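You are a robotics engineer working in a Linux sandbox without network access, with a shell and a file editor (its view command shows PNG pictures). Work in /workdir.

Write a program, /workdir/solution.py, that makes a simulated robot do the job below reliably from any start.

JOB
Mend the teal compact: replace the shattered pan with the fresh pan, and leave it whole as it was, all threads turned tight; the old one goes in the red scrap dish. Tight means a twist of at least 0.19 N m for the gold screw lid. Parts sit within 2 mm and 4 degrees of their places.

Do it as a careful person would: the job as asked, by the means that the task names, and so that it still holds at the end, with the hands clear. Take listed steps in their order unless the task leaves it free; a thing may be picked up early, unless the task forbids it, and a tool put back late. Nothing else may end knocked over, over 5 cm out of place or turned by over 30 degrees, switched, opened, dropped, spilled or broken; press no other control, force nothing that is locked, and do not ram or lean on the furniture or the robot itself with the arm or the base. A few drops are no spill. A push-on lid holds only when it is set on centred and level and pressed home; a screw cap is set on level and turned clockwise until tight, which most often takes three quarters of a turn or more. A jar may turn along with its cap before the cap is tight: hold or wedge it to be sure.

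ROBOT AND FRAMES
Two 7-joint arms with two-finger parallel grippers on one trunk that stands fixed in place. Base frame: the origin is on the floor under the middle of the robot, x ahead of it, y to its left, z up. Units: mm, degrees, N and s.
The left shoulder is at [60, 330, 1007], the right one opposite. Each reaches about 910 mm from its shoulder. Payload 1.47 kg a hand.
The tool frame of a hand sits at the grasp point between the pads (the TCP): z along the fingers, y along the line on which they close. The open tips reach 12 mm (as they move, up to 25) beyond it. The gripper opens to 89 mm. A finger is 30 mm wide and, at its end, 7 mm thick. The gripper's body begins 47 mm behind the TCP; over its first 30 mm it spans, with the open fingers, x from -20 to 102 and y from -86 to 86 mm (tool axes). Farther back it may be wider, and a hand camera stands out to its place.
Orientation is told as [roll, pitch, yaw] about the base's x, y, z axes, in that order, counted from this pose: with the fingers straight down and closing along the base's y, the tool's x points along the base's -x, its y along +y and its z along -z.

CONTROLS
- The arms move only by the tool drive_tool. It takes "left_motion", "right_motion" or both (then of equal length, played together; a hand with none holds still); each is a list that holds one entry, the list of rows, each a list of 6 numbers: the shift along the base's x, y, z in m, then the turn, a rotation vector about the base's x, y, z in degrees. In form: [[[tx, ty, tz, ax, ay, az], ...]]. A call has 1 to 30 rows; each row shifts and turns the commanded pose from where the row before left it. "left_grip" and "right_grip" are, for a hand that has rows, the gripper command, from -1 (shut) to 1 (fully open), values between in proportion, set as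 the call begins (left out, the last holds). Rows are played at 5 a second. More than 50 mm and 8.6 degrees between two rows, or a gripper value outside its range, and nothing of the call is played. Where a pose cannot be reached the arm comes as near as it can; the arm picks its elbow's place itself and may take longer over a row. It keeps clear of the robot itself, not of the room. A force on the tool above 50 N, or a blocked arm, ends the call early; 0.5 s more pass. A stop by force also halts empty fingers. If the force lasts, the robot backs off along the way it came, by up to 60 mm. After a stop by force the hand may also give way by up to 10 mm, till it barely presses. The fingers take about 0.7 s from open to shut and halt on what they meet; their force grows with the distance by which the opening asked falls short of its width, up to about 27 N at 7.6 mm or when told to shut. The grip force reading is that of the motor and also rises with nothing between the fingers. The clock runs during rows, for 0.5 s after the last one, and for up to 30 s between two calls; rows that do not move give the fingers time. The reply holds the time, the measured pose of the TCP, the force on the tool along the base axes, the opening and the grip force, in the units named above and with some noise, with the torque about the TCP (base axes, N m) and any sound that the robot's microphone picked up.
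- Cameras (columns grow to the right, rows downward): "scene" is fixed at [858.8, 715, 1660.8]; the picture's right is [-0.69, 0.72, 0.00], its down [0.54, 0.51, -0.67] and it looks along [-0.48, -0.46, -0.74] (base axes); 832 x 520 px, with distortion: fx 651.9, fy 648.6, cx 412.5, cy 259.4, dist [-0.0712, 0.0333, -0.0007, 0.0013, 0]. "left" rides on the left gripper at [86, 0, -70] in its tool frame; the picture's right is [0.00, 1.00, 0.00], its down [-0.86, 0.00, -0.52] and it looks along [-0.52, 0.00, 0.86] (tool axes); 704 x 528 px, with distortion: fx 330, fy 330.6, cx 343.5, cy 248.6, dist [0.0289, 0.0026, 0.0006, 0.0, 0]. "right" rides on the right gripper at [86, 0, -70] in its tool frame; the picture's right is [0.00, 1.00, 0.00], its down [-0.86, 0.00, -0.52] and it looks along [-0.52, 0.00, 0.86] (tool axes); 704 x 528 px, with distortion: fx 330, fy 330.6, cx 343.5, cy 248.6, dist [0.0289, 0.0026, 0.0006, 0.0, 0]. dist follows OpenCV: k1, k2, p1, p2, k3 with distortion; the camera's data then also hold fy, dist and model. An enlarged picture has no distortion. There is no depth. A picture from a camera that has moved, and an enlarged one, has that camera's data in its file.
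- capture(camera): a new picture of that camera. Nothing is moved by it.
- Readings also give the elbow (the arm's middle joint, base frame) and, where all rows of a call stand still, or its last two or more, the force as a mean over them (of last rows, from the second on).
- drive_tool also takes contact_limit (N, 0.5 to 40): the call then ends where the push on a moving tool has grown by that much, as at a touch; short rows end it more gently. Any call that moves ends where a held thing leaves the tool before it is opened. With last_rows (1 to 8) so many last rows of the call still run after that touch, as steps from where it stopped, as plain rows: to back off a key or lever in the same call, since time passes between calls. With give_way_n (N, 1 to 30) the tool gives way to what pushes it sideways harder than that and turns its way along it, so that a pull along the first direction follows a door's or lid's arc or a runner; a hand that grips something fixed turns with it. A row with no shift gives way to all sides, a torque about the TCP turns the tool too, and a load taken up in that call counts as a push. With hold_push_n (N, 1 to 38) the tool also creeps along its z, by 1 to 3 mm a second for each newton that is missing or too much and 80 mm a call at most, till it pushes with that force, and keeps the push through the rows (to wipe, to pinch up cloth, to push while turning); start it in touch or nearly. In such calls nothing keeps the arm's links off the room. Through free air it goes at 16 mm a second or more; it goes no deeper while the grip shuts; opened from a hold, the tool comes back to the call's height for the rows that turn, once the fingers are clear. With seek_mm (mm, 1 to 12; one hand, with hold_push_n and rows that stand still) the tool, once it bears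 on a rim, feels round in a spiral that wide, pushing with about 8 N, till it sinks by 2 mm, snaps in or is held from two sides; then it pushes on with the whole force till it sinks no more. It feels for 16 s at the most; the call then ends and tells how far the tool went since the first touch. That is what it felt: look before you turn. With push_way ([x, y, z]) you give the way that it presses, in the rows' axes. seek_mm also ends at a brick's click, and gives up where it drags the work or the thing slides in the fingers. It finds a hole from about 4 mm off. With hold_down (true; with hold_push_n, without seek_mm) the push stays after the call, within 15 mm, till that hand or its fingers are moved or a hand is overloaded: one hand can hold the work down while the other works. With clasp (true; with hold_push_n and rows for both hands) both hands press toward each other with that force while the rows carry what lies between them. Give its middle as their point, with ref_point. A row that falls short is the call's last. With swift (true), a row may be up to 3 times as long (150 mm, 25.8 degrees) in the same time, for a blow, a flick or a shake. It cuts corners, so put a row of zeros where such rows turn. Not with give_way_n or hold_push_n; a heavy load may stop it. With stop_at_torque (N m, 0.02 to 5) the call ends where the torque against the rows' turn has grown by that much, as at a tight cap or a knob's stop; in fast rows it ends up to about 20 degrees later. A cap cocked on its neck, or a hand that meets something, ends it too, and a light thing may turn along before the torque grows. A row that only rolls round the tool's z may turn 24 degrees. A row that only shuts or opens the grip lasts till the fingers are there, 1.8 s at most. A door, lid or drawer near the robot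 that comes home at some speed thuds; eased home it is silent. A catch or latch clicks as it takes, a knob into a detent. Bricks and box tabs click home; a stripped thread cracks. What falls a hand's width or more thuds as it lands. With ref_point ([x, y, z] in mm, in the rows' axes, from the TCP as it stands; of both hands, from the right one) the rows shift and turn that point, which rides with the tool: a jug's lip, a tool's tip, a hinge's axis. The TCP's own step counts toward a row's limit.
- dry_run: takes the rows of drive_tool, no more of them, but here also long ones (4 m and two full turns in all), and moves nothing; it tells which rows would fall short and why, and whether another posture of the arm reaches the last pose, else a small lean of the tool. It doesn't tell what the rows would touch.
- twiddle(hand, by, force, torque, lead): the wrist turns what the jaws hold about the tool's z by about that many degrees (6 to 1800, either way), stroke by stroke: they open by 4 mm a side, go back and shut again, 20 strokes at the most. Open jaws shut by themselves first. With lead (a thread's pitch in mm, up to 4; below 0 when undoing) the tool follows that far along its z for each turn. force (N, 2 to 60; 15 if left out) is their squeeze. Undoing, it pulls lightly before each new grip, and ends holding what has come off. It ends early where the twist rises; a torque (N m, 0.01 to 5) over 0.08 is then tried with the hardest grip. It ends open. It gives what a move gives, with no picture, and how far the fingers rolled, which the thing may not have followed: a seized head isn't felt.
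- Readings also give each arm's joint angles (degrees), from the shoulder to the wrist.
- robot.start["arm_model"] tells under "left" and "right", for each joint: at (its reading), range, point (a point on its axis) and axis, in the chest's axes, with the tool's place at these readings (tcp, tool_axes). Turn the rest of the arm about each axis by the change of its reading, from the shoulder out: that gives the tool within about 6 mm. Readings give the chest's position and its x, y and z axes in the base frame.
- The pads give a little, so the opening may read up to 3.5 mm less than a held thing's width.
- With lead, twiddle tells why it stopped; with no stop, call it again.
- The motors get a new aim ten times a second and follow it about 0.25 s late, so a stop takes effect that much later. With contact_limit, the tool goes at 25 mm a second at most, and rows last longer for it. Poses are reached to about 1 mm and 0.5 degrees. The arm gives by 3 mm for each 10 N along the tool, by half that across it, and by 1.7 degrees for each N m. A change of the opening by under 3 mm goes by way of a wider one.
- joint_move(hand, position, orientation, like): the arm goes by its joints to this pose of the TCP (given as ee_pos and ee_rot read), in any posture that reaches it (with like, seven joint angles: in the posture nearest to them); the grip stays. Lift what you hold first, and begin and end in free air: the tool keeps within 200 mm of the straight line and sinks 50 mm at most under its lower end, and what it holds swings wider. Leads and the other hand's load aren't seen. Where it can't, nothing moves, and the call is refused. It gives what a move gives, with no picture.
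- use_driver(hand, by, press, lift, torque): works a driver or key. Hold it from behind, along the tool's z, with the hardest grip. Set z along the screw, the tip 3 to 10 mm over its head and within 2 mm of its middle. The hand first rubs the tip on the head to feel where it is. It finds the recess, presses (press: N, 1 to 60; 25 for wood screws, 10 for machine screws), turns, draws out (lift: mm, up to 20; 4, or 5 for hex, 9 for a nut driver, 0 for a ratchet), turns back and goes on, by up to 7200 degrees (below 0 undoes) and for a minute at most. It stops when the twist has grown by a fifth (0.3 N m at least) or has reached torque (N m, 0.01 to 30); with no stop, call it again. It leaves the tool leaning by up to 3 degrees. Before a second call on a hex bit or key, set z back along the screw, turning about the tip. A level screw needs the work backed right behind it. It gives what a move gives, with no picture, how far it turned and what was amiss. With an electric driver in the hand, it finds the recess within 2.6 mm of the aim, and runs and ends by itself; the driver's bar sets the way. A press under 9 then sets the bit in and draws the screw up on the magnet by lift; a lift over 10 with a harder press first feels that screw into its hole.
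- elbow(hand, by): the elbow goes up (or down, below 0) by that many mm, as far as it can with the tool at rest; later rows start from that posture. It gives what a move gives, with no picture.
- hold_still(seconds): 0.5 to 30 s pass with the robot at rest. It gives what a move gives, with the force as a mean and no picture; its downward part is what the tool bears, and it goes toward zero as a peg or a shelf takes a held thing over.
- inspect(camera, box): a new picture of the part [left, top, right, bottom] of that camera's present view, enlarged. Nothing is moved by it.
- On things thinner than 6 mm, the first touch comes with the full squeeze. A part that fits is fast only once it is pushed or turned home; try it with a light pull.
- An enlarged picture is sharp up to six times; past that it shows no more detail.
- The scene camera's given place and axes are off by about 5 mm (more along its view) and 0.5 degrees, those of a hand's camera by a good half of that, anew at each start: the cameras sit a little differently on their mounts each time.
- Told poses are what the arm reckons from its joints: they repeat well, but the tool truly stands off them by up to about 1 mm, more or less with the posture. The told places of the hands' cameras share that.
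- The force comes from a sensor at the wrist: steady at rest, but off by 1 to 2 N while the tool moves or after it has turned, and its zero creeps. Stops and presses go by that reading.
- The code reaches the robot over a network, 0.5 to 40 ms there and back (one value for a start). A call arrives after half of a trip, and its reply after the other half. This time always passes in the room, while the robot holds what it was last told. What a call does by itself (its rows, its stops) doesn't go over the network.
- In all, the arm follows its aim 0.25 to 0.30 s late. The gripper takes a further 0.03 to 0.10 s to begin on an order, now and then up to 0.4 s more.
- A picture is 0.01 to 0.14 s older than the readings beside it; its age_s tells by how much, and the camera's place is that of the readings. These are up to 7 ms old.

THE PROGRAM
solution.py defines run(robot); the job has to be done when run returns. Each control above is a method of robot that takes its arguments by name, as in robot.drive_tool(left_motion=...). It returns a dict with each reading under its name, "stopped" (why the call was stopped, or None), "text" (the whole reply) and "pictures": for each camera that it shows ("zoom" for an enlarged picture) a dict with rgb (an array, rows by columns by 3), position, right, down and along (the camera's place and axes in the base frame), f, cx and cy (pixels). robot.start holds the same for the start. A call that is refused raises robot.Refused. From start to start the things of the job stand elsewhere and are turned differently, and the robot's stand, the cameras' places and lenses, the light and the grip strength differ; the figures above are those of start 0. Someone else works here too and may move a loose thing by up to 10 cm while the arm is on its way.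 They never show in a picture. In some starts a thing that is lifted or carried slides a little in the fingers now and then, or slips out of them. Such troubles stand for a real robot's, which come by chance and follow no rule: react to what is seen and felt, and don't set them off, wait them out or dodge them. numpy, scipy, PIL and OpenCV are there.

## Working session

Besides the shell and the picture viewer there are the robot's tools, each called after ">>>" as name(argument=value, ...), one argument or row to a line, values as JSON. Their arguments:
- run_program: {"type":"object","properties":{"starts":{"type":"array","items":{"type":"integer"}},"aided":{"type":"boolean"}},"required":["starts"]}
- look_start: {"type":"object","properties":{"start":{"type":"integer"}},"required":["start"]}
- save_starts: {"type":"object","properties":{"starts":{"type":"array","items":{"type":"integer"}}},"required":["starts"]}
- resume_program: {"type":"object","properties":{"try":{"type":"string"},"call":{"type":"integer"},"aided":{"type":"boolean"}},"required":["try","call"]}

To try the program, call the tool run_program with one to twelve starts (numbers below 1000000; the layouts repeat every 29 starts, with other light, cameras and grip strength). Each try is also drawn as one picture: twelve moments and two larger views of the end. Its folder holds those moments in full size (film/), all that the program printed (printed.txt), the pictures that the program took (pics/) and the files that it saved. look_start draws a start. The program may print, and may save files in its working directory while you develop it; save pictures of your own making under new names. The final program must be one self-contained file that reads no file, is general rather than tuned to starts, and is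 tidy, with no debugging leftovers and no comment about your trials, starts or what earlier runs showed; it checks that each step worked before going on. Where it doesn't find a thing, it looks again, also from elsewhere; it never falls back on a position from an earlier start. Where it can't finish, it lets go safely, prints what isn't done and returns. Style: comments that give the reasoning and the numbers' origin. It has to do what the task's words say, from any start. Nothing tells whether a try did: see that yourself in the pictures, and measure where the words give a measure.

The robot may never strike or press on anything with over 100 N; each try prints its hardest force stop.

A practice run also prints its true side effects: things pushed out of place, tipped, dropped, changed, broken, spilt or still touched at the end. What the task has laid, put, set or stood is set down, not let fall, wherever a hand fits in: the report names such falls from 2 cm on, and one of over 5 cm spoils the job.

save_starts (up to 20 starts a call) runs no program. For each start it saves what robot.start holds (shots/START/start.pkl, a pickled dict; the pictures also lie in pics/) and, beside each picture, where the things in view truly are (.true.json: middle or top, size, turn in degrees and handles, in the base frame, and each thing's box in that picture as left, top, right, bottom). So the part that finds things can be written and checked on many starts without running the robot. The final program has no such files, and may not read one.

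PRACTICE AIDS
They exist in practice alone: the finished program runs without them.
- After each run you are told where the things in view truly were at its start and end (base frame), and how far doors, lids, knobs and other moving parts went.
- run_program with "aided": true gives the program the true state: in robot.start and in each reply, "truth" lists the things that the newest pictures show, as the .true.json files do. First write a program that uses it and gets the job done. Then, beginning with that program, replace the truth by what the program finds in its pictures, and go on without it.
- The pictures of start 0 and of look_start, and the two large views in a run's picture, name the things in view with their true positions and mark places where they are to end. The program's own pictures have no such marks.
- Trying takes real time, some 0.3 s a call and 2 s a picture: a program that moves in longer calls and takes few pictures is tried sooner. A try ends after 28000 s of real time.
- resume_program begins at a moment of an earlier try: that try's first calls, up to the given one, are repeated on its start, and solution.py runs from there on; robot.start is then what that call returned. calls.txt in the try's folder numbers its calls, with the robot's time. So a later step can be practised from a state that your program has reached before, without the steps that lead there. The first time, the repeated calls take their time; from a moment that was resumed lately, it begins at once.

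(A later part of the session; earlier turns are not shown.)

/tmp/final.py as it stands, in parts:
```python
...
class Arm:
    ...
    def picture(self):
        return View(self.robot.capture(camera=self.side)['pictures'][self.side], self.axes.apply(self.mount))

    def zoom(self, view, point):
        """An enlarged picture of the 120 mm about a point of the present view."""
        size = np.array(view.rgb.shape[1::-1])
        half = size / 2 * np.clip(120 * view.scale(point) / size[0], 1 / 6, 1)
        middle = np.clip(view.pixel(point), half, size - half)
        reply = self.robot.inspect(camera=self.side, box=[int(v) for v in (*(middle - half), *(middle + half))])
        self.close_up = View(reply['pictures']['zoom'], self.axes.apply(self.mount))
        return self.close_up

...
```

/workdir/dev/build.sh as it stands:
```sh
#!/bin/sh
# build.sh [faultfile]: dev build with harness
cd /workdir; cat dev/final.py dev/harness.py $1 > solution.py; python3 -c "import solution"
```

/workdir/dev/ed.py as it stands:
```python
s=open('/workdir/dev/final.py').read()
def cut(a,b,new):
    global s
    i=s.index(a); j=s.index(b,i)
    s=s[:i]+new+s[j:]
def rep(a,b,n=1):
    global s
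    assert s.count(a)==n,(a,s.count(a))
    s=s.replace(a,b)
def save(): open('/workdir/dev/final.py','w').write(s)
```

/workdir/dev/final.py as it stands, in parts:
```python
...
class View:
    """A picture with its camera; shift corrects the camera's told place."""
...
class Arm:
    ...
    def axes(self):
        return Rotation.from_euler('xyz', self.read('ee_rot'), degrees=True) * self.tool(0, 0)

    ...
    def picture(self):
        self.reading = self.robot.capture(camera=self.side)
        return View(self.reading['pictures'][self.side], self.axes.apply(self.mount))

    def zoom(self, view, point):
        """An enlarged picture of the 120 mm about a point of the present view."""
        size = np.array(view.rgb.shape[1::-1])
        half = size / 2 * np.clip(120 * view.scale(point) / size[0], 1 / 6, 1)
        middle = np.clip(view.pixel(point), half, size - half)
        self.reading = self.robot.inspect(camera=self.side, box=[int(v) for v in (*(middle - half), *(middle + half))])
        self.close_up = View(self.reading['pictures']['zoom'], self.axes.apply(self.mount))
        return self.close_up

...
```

>>> run_program(
  starts=[21,22,23,24,25,26],
  aided=true,
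)

```text
start 21: the program crashed; ended at 12 s after 4 calls; force stops 0; side effects: none; picture: runs/022_start21/film.png
truly, at the start (base frame, mm): fresh pan middle [678.0, 115.0, 780.0], turned -90.0 degrees; gold screw lid middle [678.0, 0.0, 786.0], turned -90.0 degrees; shattered pan middle [678.0, 0.0, 784.0], turned -90.0 degrees; scrap dish top [666.0, -125.0, 772.0], turned -90.0 degrees; small work board middle [638.0, 0.0, 767.0], turned -90.0 degrees; teal compact middle [678.0, 0.0, 775.0], turned -90.0 degrees
truly, at the end (base frame, mm): fresh pan middle [678.0, 115.0, 780.0], turned -90.0 degrees; gold screw lid middle [678.0, 0.0, 786.0], turned -90.0 degrees; shattered pan middle [678.0, 0.0, 784.0], turned -90.0 degrees; scrap dish top [666.0, -125.0, 772.0], turned -90.0 degrees; red scrap dish middle [666.0, -125.0, 776.0], turned -90.0 degrees; small work board middle [638.0, 0.0, 767.0], turned -90.0 degrees; teal compact middle [678.0, 0.0, 775.0], turned -90.0 degrees; peach highlighter pan middle [842.0, -46.0, 771.0], turned -87.0 degrees; sticky note middle [866.0, -116.0, 773.0], its own corners [[828.0, -81.0, 774.0], [831.0, -154.0, 772.0], [904.0, -151.0, 772.0], [901.0, -77.0, 774.0]], 100% lying open; copper highlighter pan middle [873.0, -44.0, 771.0], turned -87.0 degrees; palette lid middle [891.0, -108.0, 770.0], turned to 180.0 degrees (shut 0.0, open 180.0); highlighter palette middle [888.0, -44.0, 770.0], turned -87.0 degrees; bronze highlighter pan middle [903.0, -42.0, 771.0], turned -87.0 degrees; sticky note middle [918.0, -113.0, 773.0], its own corners [[879.0, -79.0, 774.0], [883.0, -152.0, 772.0], [957.0, -147.0, 772.0], [952.0, -74.0, 775.0]], 100% lying open; ribbed hand towel middle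 [898.0, 0.0, 763.0], its own corners [[755.0, 173.0, 763.0], [765.0, -176.0, 763.0], [1024.0, -188.0, 763.0], [1020.0, 183.0, 763.0]], 100% lying open; paper towel middle [873.0, -305.0, 761.0], its own corners [[852.0, -227.0, 764.0], [797.0, -333.0, 760.0], [895.0, -383.0, 760.0], [949.0, -277.0, 761.0]], 100% lying open
truly, parts that move: palette lid turns from 0 (shut) to 180 (open) degrees: 180 at the start, 180 to 180 on the way, 180 at the end
Traceback (most recent call last):
  File "solution.py", line 1075, in run
    try: _run(p)
         ~~~~^^^
  File "solution.py", line 1015, in run
    job.do()
    ~~~~~~^^
  File "solution.py", line 994, in do
    self.survey()
    ~~~~~~~~~~~^^
  File "solution.py", line 694, in survey
    _, lid = self.search('teal compact', self.compact, lambda: self.spot_compact([LID], 250, 30))
             ~~~~~~~~~~~^^^^^^^^^^^^^^^^^^^^^^^^^^^^^^^^^^^^^^^^^^^^^^^^^^^^^^^^^^^^^^^^^^^^^^^^^
  File "solution.py", line 555, in search
    found = find()
  File "solution.py", line 694, in <lambda>
    _, lid = self.search('teal compact', self.compact, lambda: self.spot_compact([LID], 250, 30))
                                                               ~~~~~~~~~~~~~~~~~^^^^^^^^^^^^^^^^
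  File "solution.py", line 1066, in spot_compact
    r = _spot(self, *a)
  File "solution.py", line 566, in spot_compact
    pose = self.arm.look(part, self.in_compact(part), spread, slack)
  File "solution.py", line 1059, in w
    _Q.clear(); p = _look(self, part, around, spread, slack); t = _T.get(_NM[part.name][0])
                    ~~~~~^^^^^^^^^^^^^^^^^^^^^^^^^^^^^^^^^^^
  File "solution.py", line 492, in look
    view = self.picture()
  File "solution.py", line 479, in picture
    return View(self.reading['pictures'][self.side], self.axes.apply(self.mount))
                                                     ^^^^^^^^^
  File "solution.py", line 360, in axes
    return Rotation.from_euler('xyz', self.read('ee_rot'), degrees=True) * self.tool(0, 0)
                                      ~~~~~~~~~^^^^^^^^^^
  File "solution.py", line 333, in read
    return np.array(self.reading[f'{self.side}_{name}'], float)
                    ~~~~~~~~~~~~^^^^^^^^^^^^^^^^^^^^^^^
KeyError: 'right_ee_rot'

start 22: the program crashed; ended at 13 s after 4 calls; force stops 0; side effects: none; picture: runs/022_start22/film.png
truly, at the start (base frame, mm): fresh pan middle [628.0, 65.0, 780.0], turned -90.0 degrees; gold screw lid middle [628.0, -50.0, 786.0], turned -90.0 degrees; shattered pan middle [628.0, -50.0, 784.0], turned -90.0 degrees; scrap dish top [616.0, -175.0, 772.0], turned -90.0 degrees; red scrap dish middle [616.0, -175.0, 776.0], turned -90.0 degrees; small work board middle [588.0, -50.0, 767.0], turned -90.0 degrees; teal compact middle [628.0, -50.0, 775.0], turned -90.0 degrees; sticky note middle [816.0, -166.0, 773.0], its own corners [[778.0, -131.0, 774.0], [781.0, -204.0, 772.0], [854.0, -201.0, 772.0], [851.0, -127.0, 774.0]], 100% lying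 open; paper towel middle [823.0, -355.0, 761.0], its own corners [[802.0, -277.0, 764.0], [747.0, -383.0, 760.0], [845.0, -433.0, 760.0], [899.0, -327.0, 761.0]], 100% lying open; peach highlighter pan middle [792.0, -96.0, 771.0], turned -87.0 degrees; palette lid middle [841.0, -158.0, 770.0], turned to 180.0 degrees (shut 0.0, open 180.0)
truly, at the end (base frame, mm): fresh pan middle [628.0, 65.0, 780.0], turned -90.0 degrees; gold screw lid middle [628.0, -50.0, 786.0], turned -90.0 degrees; shattered pan middle [628.0, -50.0, 784.0], turned -90.0 degrees; scrap dish top [616.0, -175.0, 772.0], turned -90.0 degrees; red scrap dish middle [616.0, -175.0, 776.0], turned -90.0 degrees; small work board middle [588.0, -50.0, 767.0], turned -90.0 degrees; teal compact middle [628.0, -50.0, 775.0], turned -90.0 degrees; peach highlighter pan middle [792.0, -96.0, 771.0], turned -87.0 degrees; sticky note middle [816.0, -166.0, 773.0], its own corners [[778.0, -131.0, 774.0], [781.0, -204.0, 772.0], [854.0, -201.0, 772.0], [851.0, -127.0, 774.0]], 100% lying open; copper highlighter pan middle [823.0, -94.0, 771.0], turned -87.0 degrees; palette lid middle [841.0, -158.0, 770.0], turned to 180.0 degrees (shut 0.0, open 180.0); highlighter palette middle [838.0, -94.0, 770.0], turned -87.0 degrees; bronze highlighter pan middle [853.0, -92.0, 771.0], turned -87.0 degrees; sticky note middle [868.0, -163.0, 773.0], its own corners [[829.0, -129.0, 774.0], [833.0, -202.0, 772.0], [907.0, -197.0, 772.0], [902.0, -124.0, 775.0]], 100% lying open; ribbed hand towel middle [848.0, -50.0, 763.0], its own corners [[705.0, 123.0, 763.0], [715.0, -226.0, 763.0], [974.0, -238.0, 763.0], [970.0, 133.0, 763.0]], 100% lying open; paper towel middle [823.0, -355.0, 761.0], its own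 corners [[802.0, -277.0, 764.0], [747.0, -383.0, 760.0], [845.0, -433.0, 760.0], [899.0, -327.0, 761.0]], 100% lying open
truly, parts that move: palette lid turns from 0 (shut) to 180 (open) degrees: 180 at the start, 180 to 180 on the way, 180 at the end
Traceback (most recent call last):
  File "solution.py", line 1075, in run
    try: _run(p)
         ~~~~^^^
  File "solution.py", line 1015, in run
    job.do()
    ~~~~~~^^
  File "solution.py", line 994, in do
    self.survey()
    ~~~~~~~~~~~^^
  File "solution.py", line 694, in survey
    _, lid = self.search('teal compact', self.compact, lambda: self.spot_compact([LID], 250, 30))
             ~~~~~~~~~~~^^^^^^^^^^^^^^^^^^^^^^^^^^^^^^^^^^^^^^^^^^^^^^^^^^^^^^^^^^^^^^^^^^^^^^^^^
  File "solution.py", line 555, in search
    found = find()
  File "solution.py", line 694, in <lambda>
    _, lid = self.search('teal compact', self.compact, lambda: self.spot_compact([LID], 250, 30))
                                                               ~~~~~~~~~~~~~~~~~^^^^^^^^^^^^^^^^
  File "solution.py", line 1066, in spot_compact
    r = _spot(self, *a)
  File "solution.py", line 566, in spot_compact
    pose = self.arm.look(part, self.in_compact(part), spread, slack)
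  File "solution.py", line 1059, in w
    _Q.clear(); p = _look(self, part, around, spread, slack); t = _T.get(_NM[part.name][0])
                    ~~~~~^^^^^^^^^^^^^^^^^^^^^^^^^^^^^^^^^^^
  File "solution.py", line 492, in look
    view = self.picture()
  File "solution.py", line 479, in picture
    return View(self.reading['pictures'][self.side], self.axes.apply(self.mount))
                                                     ^^^^^^^^^
  File "solution.py", line 360, in axes
    return Rotation.from_euler('xyz', self.read('ee_rot'), degrees=True) * self.tool(0, 0)
                                      ~~~~~~~~~^^^^^^^^^^
  File "solution.py", line 333, in read
    return np.array(self.reading[f'{self.side}_{name}'], float)
                    ~~~~~~~~~~~~^^^^^^^^^^^^^^^^^^^^^^^
KeyError: 'right_ee_rot'

start 23: the program crashed; ended at 13 s after 4 calls; force stops 0; side effects: none; picture: runs/022_start23/film.png
truly, at the start (base frame, mm): fresh pan middle [628.0, 165.0, 780.0], turned -90.0 degrees; gold screw lid middle [628.0, 50.0, 786.0], turned -90.0 degrees; shattered pan middle [628.0, 50.0, 784.0], turned -90.0 degrees; scrap dish top [616.0, -75.0, 772.0], turned -90.0 degrees; red scrap dish middle [616.0, -75.0, 776.0], turned -90.0 degrees; small work board middle [588.0, 50.0, 767.0], turned -90.0 degrees; teal compact middle [628.0, 50.0, 775.0], turned -90.0 degrees
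truly, at the end (base frame, mm): fresh pan middle [628.0, 165.0, 780.0], turned -90.0 degrees; gold screw lid middle [628.0, 50.0, 786.0], turned -90.0 degrees; shattered pan middle [628.0, 50.0, 784.0], turned -90.0 degrees; scrap dish top [616.0, -75.0, 772.0], turned -90.0 degrees; red scrap dish middle [616.0, -75.0, 776.0], turned -90.0 degrees; small work board middle [588.0, 50.0, 767.0], turned -90.0 degrees; teal compact middle [628.0, 50.0, 775.0], turned -90.0 degrees; peach highlighter pan middle [792.0, 4.0, 771.0], turned -87.0 degrees; sticky note middle [816.0, -66.0, 773.0], its own corners [[778.0, -31.0, 774.0], [781.0, -104.0, 772.0], [854.0, -101.0, 772.0], [851.0, -27.0, 774.0]], 100% lying open; copper highlighter pan middle [823.0, 6.0, 771.0], turned -87.0 degrees; palette lid middle [841.0, -58.0, 770.0], turned to 180.0 degrees (shut 0.0, open 180.0); highlighter palette middle [838.0, 6.0, 770.0], turned -87.0 degrees; bronze highlighter pan middle [853.0, 8.0, 771.0], turned -87.0 degrees; sticky note middle [868.0, -63.0, 773.0], its own corners [[829.0, -29.0, 774.0], [833.0, -102.0, 772.0], [907.0, -97.0, 772.0], [902.0, -24.0, 775.0]], 100% lying open; ribbed hand towel middle [848.0, 50.0, 763.0], its own corners [[705.0, 223.0, 763.0], [715.0, -126.0, 763.0], [974.0, -138.0, 763.0], [970.0, 233.0, 763.0]], 100% lying open; paper towel middle [823.0, -255.0, 761.0], its own corners [[802.0, -177.0, 764.0], [747.0, -283.0, 760.0], [845.0, -333.0, 760.0], [899.0, -227.0, 761.0]], 100% lying open
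truly, parts that move: palette lid turns from 0 (shut) to 180 (open) degrees: 180 at the start, 180 to 180 on the way, 180 at the end
Traceback (most recent call last):
  File "solution.py", line 1075, in run
    try: _run(p)
         ~~~~^^^
  File "solution.py", line 1015, in run
    job.do()
    ~~~~~~^^
  File "solution.py", line 994, in do
    self.survey()
    ~~~~~~~~~~~^^
  File "solution.py", line 694, in survey
    _, lid = self.search('teal compact', self.compact, lambda: self.spot_compact([LID], 250, 30))
             ~~~~~~~~~~~^^^^^^^^^^^^^^^^^^^^^^^^^^^^^^^^^^^^^^^^^^^^^^^^^^^^^^^^^^^^^^^^^^^^^^^^^
  File "solution.py", line 555, in search
    found = find()
  File "solution.py", line 694, in <lambda>
    _, lid = self.search('teal compact', self.compact, lambda: self.spot_compact([LID], 250, 30))
                                                               ~~~~~~~~~~~~~~~~~^^^^^^^^^^^^^^^^
  File "solution.py", line 1066, in spot_compact
    r = _spot(self, *a)
  File "solution.py", line 566, in spot_compact
    pose = self.arm.look(part, self.in_compact(part), spread, slack)
  File "solution.py", line 1059, in w
    _Q.clear(); p = _look(self, part, around, spread, slack); t = _T.get(_NM[part.name][0])
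                    ~~~~~^^^^^^^^^^^^^^^^^^^^^^^^^^^^^^^^^^^
  File "solution.py", line 492, in look
    view = self.picture()
  File "solution.py", line 479, in picture
    return View(self.reading['pictures'][self.side], self.axes.apply(self.mount))
                                                     ^^^^^^^^^
  File "solution.py", line 360, in axes
    return Rotation.from_euler('xyz', self.read('ee_rot'), degrees=True) * self.tool(0, 0)
                                      ~~~~~~~~~^^^^^^^^^^
  File "solution.py", line 333, in read
    return np.array(self.reading[f'{self.side}_{name}'], float)
                    ~~~~~~~~~~~~^^^^^^^^^^^^^^^^^^^^^^^
KeyError: 'right_ee_rot'

start 24: the program crashed; ended at 13 s after 4 calls; force stops 0; side effects: none; picture: runs/022_start24/film.png
truly, at the start (base frame, mm): fresh pan middle [628.0, 115.0, 780.0], turned -90.0 degrees; gold screw lid middle [628.0, 0.0, 786.0], turned -90.0 degrees; shattered pan middle [628.0, 0.0, 784.0], turned -90.0 degrees; scrap dish top [616.0, -125.0, 772.0], turned -90.0 degrees; small work board middle [588.0, 0.0, 767.0], turned -90.0 degrees; teal compact middle [628.0, 0.0, 775.0], turned -90.0 degrees; red scrap dish middle [616.0, -125.0, 776.0], turned -90.0 degrees
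truly, at the end (base frame, mm): fresh pan middle [628.0, 115.0, 780.0], turned -90.0 degrees; gold screw lid middle [628.0, 0.0, 786.0], turned -90.0 degrees; shattered pan middle [628.0, 0.0, 784.0], turned -90.0 degrees; scrap dish top [616.0, -125.0, 772.0], turned -90.0 degrees; red scrap dish middle [616.0, -125.0, 776.0], turned -90.0 degrees; small work board middle [588.0, 0.0, 767.0], turned -90.0 degrees; teal compact middle [628.0, 0.0, 775.0], turned -90.0 degrees; peach highlighter pan middle [792.0, -46.0, 771.0], turned -87.0 degrees; sticky note middle [816.0, -116.0, 773.0], its own corners [[778.0, -81.0, 774.0], [781.0, -154.0, 772.0], [854.0, -151.0, 772.0], [851.0, -77.0, 774.0]], 100% lying open; copper highlighter pan middle [823.0, -44.0, 771.0], turned -87.0 degrees; palette lid middle [841.0, -108.0, 770.0], turned to 180.0 degrees (shut 0.0, open 180.0); highlighter palette middle [838.0, -43.0, 770.0], turned -87.0 degrees; bronze highlighter pan middle [853.0, -42.0, 771.0], turned -87.0 degrees; ribbed hand towel middle [848.0, 0.0, 763.0], its own corners [[705.0, 173.0, 763.0], [715.0, -176.0, 763.0], [974.0, -188.0, 763.0], [970.0, 184.0, 763.0]], 100% lying open; paper towel middle [823.0, -305.0, 761.0], its own corners [[802.0, -227.0, 764.0], [747.0, -333.0, 760.0], [845.0, -383.0, 760.0], [899.0, -276.0, 761.0]], 100% lying open; champagne highlighter pan middle [883.0, -41.0, 771.0], turned -87.0 degrees
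truly, parts that move: palette lid turns from 0 (shut) to 180 (open) degrees: 180 at the start, 180 to 180 on the way, 180 at the end
Traceback (most recent call last):
  File "solution.py", line 1075, in run
    try: _run(p)
         ~~~~^^^
  File "solution.py", line 1015, in run
    job.do()
    ~~~~~~^^
  File "solution.py", line 994, in do
    self.survey()
    ~~~~~~~~~~~^^
  File "solution.py", line 694, in survey
    _, lid = self.search('teal compact', self.compact, lambda: self.spot_compact([LID], 250, 30))
             ~~~~~~~~~~~^^^^^^^^^^^^^^^^^^^^^^^^^^^^^^^^^^^^^^^^^^^^^^^^^^^^^^^^^^^^^^^^^^^^^^^^^
  File "solution.py", line 555, in search
    found = find()
  File "solution.py", line 694, in <lambda>
    _, lid = self.search('teal compact', self.compact, lambda: self.spot_compact([LID], 250, 30))
                                                               ~~~~~~~~~~~~~~~~~^^^^^^^^^^^^^^^^
  File "solution.py", line 1066, in spot_compact
    r = _spot(self, *a)
  File "solution.py", line 566, in spot_compact
    pose = self.arm.look(part, self.in_compact(part), spread, slack)
  File "solution.py", line 1059, in w
    _Q.clear(); p = _look(self, part, around, spread, slack); t = _T.get(_NM[part.name][0])
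                    ~~~~~^^^^^^^^^^^^^^^^^^^^^^^^^^^^^^^^^^^
  File "solution.py", line 492, in look
    view = self.picture()
  File "solution.py", line 479, in picture
    return View(self.reading['pictures'][self.side], self.axes.apply(self.mount))
                                                     ^^^^^^^^^
  File "solution.py", line 360, in axes
    return Rotation.from_euler('xyz', self.read('ee_rot'), degrees=True) * self.tool(0, 0)
                                      ~~~~~~~~~^^^^^^^^^^
  File "solution.py", line 333, in read
    return np.array(self.reading[f'{self.side}_{name}'], float)
                    ~~~~~~~~~~~~^^^^^^^^^^^^^^^^^^^^^^^
KeyError: 'right_ee_rot'

start 25: the program crashed; ended at 12 s after 4 calls; force stops 0; side effects: none; picture: runs/022_start25/film.png
truly, at the start (base frame, mm): fresh pan middle [678.0, 115.0, 780.0], turned -90.0 degrees; gold screw lid middle [678.0, 0.0, 786.0], turned -90.0 degrees; shattered pan middle [678.0, 0.0, 784.0], turned -90.0 degrees; scrap dish top [666.0, -125.0, 772.0], turned -90.0 degrees; red scrap dish middle [666.0, -125.0, 776.0], turned -90.0 degrees; small work board middle [638.0, 0.0, 767.0], turned -90.0 degrees; teal compact middle [678.0, 0.0, 775.0], turned -90.0 degrees
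truly, at the end (base frame, mm): fresh pan middle [678.0, 115.0, 780.0], turned -90.0 degrees; gold screw lid middle [678.0, 0.0, 786.0], turned -90.0 degrees; shattered pan middle [678.0, 0.0, 784.0], turned -90.0 degrees; scrap dish top [666.0, -125.0, 772.0], turned -90.0 degrees; red scrap dish middle [666.0, -125.0, 776.0], turned -90.0 degrees; small work board middle [638.0, 0.0, 767.0], turned -90.0 degrees; teal compact middle [678.0, 0.0, 775.0], turned -90.0 degrees; peach highlighter pan middle [842.0, -46.0, 771.0], turned -87.0 degrees; sticky note middle [866.0, -116.0, 773.0], its own corners [[828.0, -81.0, 774.0], [831.0, -154.0, 772.0], [904.0, -151.0, 772.0], [901.0, -77.0, 774.0]], 100% lying open; copper highlighter pan middle [873.0, -44.0, 771.0], turned -87.0 degrees; palette lid middle [891.0, -108.0, 770.0], turned to 180.0 degrees (shut 0.0, open 180.0); highlighter palette middle [888.0, -44.0, 770.0], turned -87.0 degrees; bronze highlighter pan middle [903.0, -42.0, 771.0], turned -87.0 degrees; sticky note middle [918.0, -113.0, 773.0], its own corners [[879.0, -79.0, 774.0], [883.0, -152.0, 772.0], [957.0, -147.0, 772.0], [952.0, -74.0, 775.0]], 100% lying open; ribbed hand towel middle [898.0, 0.0, 763.0], its own corners [[755.0, 173.0, 763.0], [765.0, -176.0, 763.0], [1024.0, -188.0, 763.0], [1020.0, 183.0, 763.0]], 100% lying open; paper towel middle [873.0, -305.0, 761.0], its own corners [[852.0, -227.0, 764.0], [797.0, -333.0, 760.0], [895.0, -383.0, 760.0], [949.0, -277.0, 761.0]], 100% lying open
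truly, parts that move: palette lid turns from 0 (shut) to 180 (open) degrees: 180 at the start, 180 to 180 on the way, 180 at the end
Traceback (most recent call last):
  File "solution.py", line 1075, in run
    try: _run(p)
         ~~~~^^^
  File "solution.py", line 1015, in run
    job.do()
    ~~~~~~^^
  File "solution.py", line 994, in do
    self.survey()
    ~~~~~~~~~~~^^
  File "solution.py", line 694, in survey
    _, lid = self.search('teal compact', self.compact, lambda: self.spot_compact([LID], 250, 30))
             ~~~~~~~~~~~^^^^^^^^^^^^^^^^^^^^^^^^^^^^^^^^^^^^^^^^^^^^^^^^^^^^^^^^^^^^^^^^^^^^^^^^^
  File "solution.py", line 555, in search
    found = find()
  File "solution.py", line 694, in <lambda>
    _, lid = self.search('teal compact', self.compact, lambda: self.spot_compact([LID], 250, 30))
                                                               ~~~~~~~~~~~~~~~~~^^^^^^^^^^^^^^^^
  File "solution.py", line 1066, in spot_compact
    r = _spot(self, *a)
  File "solution.py", line 566, in spot_compact
    pose = self.arm.look(part, self.in_compact(part), spread, slack)
  File "solution.py", line 1059, in w
    _Q.clear(); p = _look(self, part, around, spread, slack); t = _T.get(_NM[part.name][0])
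                    ~~~~~^^^^^^^^^^^^^^^^^^^^^^^^^^^^^^^^^^^
  File "solution.py", line 492, in look
    view = self.picture()
  File "solution.py", line 479, in picture
    return View(self.reading['pictures'][self.side], self.axes.apply(self.mount))
                                                     ^^^^^^^^^
  File "solution.py", line 360, in axes
    return Rotation.from_euler('xyz', self.read('ee_rot'), degrees=True) * self.tool(0, 0)
                                      ~~~~~~~~~^^^^^^^^^^
  File "solution.py", line 333, in read
    return np.array(self.reading[f'{self.side}_{name}'], float)
                    ~~~~~~~~~~~~^^^^^^^^^^^^^^^^^^^^^^^
KeyError: 'right_ee_rot'

start 26: the program crashed; ended at 14 s after 4 calls; force stops 0; side effects: none; picture: runs/022_start26/film.png
truly, at the start (base frame, mm): fresh pan middle [628.0, 165.0, 780.0], turned -90.0 degrees; gold screw lid middle [628.0, 50.0, 786.0], turned -90.0 degrees; shattered pan middle [628.0, 50.0, 784.0], turned -90.0 degrees; scrap dish top [616.0, -75.0, 772.0], turned -90.0 degrees; small work board middle [588.0, 50.0, 767.0], turned -90.0 degrees; teal compact middle [628.0, 50.0, 775.0], turned -90.0 degrees; red scrap dish middle [616.0, -75.0, 776.0], turned -90.0 degrees; makeup spatula middle [835.0, 185.0, 767.0], turned -1.0 degrees; silicone applicator brush middle [842.0, 169.0, 769.0], turned 0.0 degrees; lipstick cap middle [835.0, 135.0, 775.0], turned 86.0 degrees; face cloth middle [860.0, 385.0, 773.0], its own corners [[723.0, 525.0, 768.0], [727.0, 261.0, 767.0], [993.0, 263.0, 775.0], [990.0, 509.0, 775.0]], 100% lying open
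truly, at the end (base frame, mm): fresh pan middle [628.0, 165.0, 780.0], turned -90.0 degrees; gold screw lid middle [628.0, 50.0, 786.0], turned -90.0 degrees; shattered pan middle [628.0, 50.0, 784.0], turned -90.0 degrees; scrap dish top [616.0, -75.0, 772.0], turned -90.0 degrees; red scrap dish middle [616.0, -75.0, 776.0], turned -90.0 degrees; small work board middle [588.0, 50.0, 767.0], turned -90.0 degrees; teal compact middle [628.0, 50.0, 775.0], turned -90.0 degrees; peach highlighter pan middle [792.0, 4.0, 771.0], turned -87.0 degrees; sticky note middle [816.0, -66.0, 773.0], its own corners [[778.0, -31.0, 774.0], [781.0, -104.0, 772.0], [854.0, -101.0, 772.0], [851.0, -27.0, 774.0]], 100% lying open; copper highlighter pan middle [823.0, 6.0, 771.0], turned -87.0 degrees; palette lid middle [841.0, -58.0, 770.0], turned to 180.0 degrees (shut 0.0, open 180.0); highlighter palette middle [838.0, 6.0, 770.0], turned -87.0 degrees; bronze highlighter pan middle [853.0, 8.0, 771.0], turned -87.0 degrees; sticky note middle [868.0, -63.0, 773.0], its own corners [[829.0, -29.0, 774.0], [833.0, -102.0, 772.0], [907.0, -97.0, 772.0], [902.0, -24.0, 775.0]], 100% lying open; ribbed hand towel middle [848.0, 50.0, 763.0], its own corners [[705.0, 223.0, 763.0], [715.0, -126.0, 763.0], [974.0, -138.0, 763.0], [970.0, 233.0, 763.0]], 100% lying open; paper towel middle [823.0, -255.0, 761.0], its own corners [[802.0, -177.0, 764.0], [747.0, -283.0, 760.0], [845.0, -333.0, 760.0], [899.0, -227.0, 761.0]], 100% lying open
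truly, parts that move: palette lid turns from 0 (shut) to 180 (open) degrees: 180 at the start, 180 to 180 on the way, 180 at the end
Traceback (most recent call last):
  File "solution.py", line 1075, in run
    try: _run(p)
         ~~~~^^^
  File "solution.py", line 1015, in run
    job.do()
    ~~~~~~^^
  File "solution.py", line 994, in do
    self.survey()
    ~~~~~~~~~~~^^
  File "solution.py", line 694, in survey
    _, lid = self.search('teal compact', self.compact, lambda: self.spot_compact([LID], 250, 30))
             ~~~~~~~~~~~^^^^^^^^^^^^^^^^^^^^^^^^^^^^^^^^^^^^^^^^^^^^^^^^^^^^^^^^^^^^^^^^^^^^^^^^^
  File "solution.py", line 555, in search
    found = find()
  File "solution.py", line 694, in <lambda>
    _, lid = self.search('teal compact', self.compact, lambda: self.spot_compact([LID], 250, 30))
                                                               ~~~~~~~~~~~~~~~~~^^^^^^^^^^^^^^^^
  File "solution.py", line 1066, in spot_compact
    r = _spot(self, *a)
  File "solution.py", line 566, in spot_compact
    pose = self.arm.look(part, self.in_compact(part), spread, slack)
  File "solution.py", line 1059, in w
    _Q.clear(); p = _look(self, part, around, spread, slack); t = _T.get(_NM[part.name][0])
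                    ~~~~~^^^^^^^^^^^^^^^^^^^^^^^^^^^^^^^^^^^
  File "solution.py", line 492, in look
    view = self.picture()
  File "solution.py", line 479, in picture
    return View(self.reading['pictures'][self.side], self.axes.apply(self.mount))
                                                     ^^^^^^^^^
  File "solution.py", line 360, in axes
    return Rotation.from_euler('xyz', self.read('ee_rot'), degrees=True) * self.tool(0, 0)
                                      ~~~~~~~~~^^^^^^^^^^
  File "solution.py", line 333, in read
    return np.array(self.reading[f'{self.side}_{name}'], float)
                    ~~~~~~~~~~~~^^^^^^^^^^^^^^^^^^^^^^^
KeyError: 'right_ee_rot'
```

```bash
cd /workdir/dev && python3 - <<'EOF'
from ed import *
rep('''        self.reading = self.robot.capture(camera=self.side)
        return View(self.reading['pictures'][self.side], self.axes.apply(self.mount))
''','''        return View(self.robot.capture(camera=self.side)['pictures'][self.side], self.axes.apply(self.mount))
''')
rep('''        self.reading = self.robot.inspect(camera=self.side, box=[int(v) for v in (*(middle - half), *(middle + half))])
        self.close_up = View(self.reading['pictures']['zoom'], self.axes.apply(self.mount))
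''','''        reply = self.robot.inspect(camera=self.side, box=[int(v) for v in (*(middle - half), *(middle + half))])
        self.close_up = View(reply['pictures']['zoom'], self.axes.apply(self.mount))
''')
save()
EOF
cd ..; sh dev/build.sh
```

```text
(no output)
```

>>> run_program(
  starts=[21],
  aided=true,
)

```text
start 21: the program ran to its end; ended at 216 s after 170 calls; force stops 0; side effects: none; picture: runs/023_start21/film.png
truly, at the start (base frame, mm): fresh pan middle [678.0, 115.0, 780.0], turned -90.0 degrees; gold screw lid middle [678.0, 0.0, 786.0], turned -90.0 degrees; shattered pan middle [678.0, 0.0, 784.0], turned -90.0 degrees; scrap dish top [666.0, -125.0, 772.0], turned -90.0 degrees; small work board middle [638.0, 0.0, 767.0], turned -90.0 degrees; teal compact middle [678.0, 0.0, 775.0], turned -90.0 degrees
truly, at the end (base frame, mm): fresh pan middle [679.0, 0.0, 784.0], turned -92.0 degrees; gold screw lid middle [678.0, 0.0, 786.0], turned 111.0 degrees; shattered pan middle [666.0, -126.0, 777.0], turned -90.0 degrees; scrap dish top [666.0, -125.0, 772.0], turned -90.0 degrees; red scrap dish middle [666.0, -125.0, 776.0], turned -90.0 degrees
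truly, parts that move: palette lid turns from 0 (shut) to 180 (open) degrees: 180 at the start, 180 to 180 on the way, 180 at the end
```

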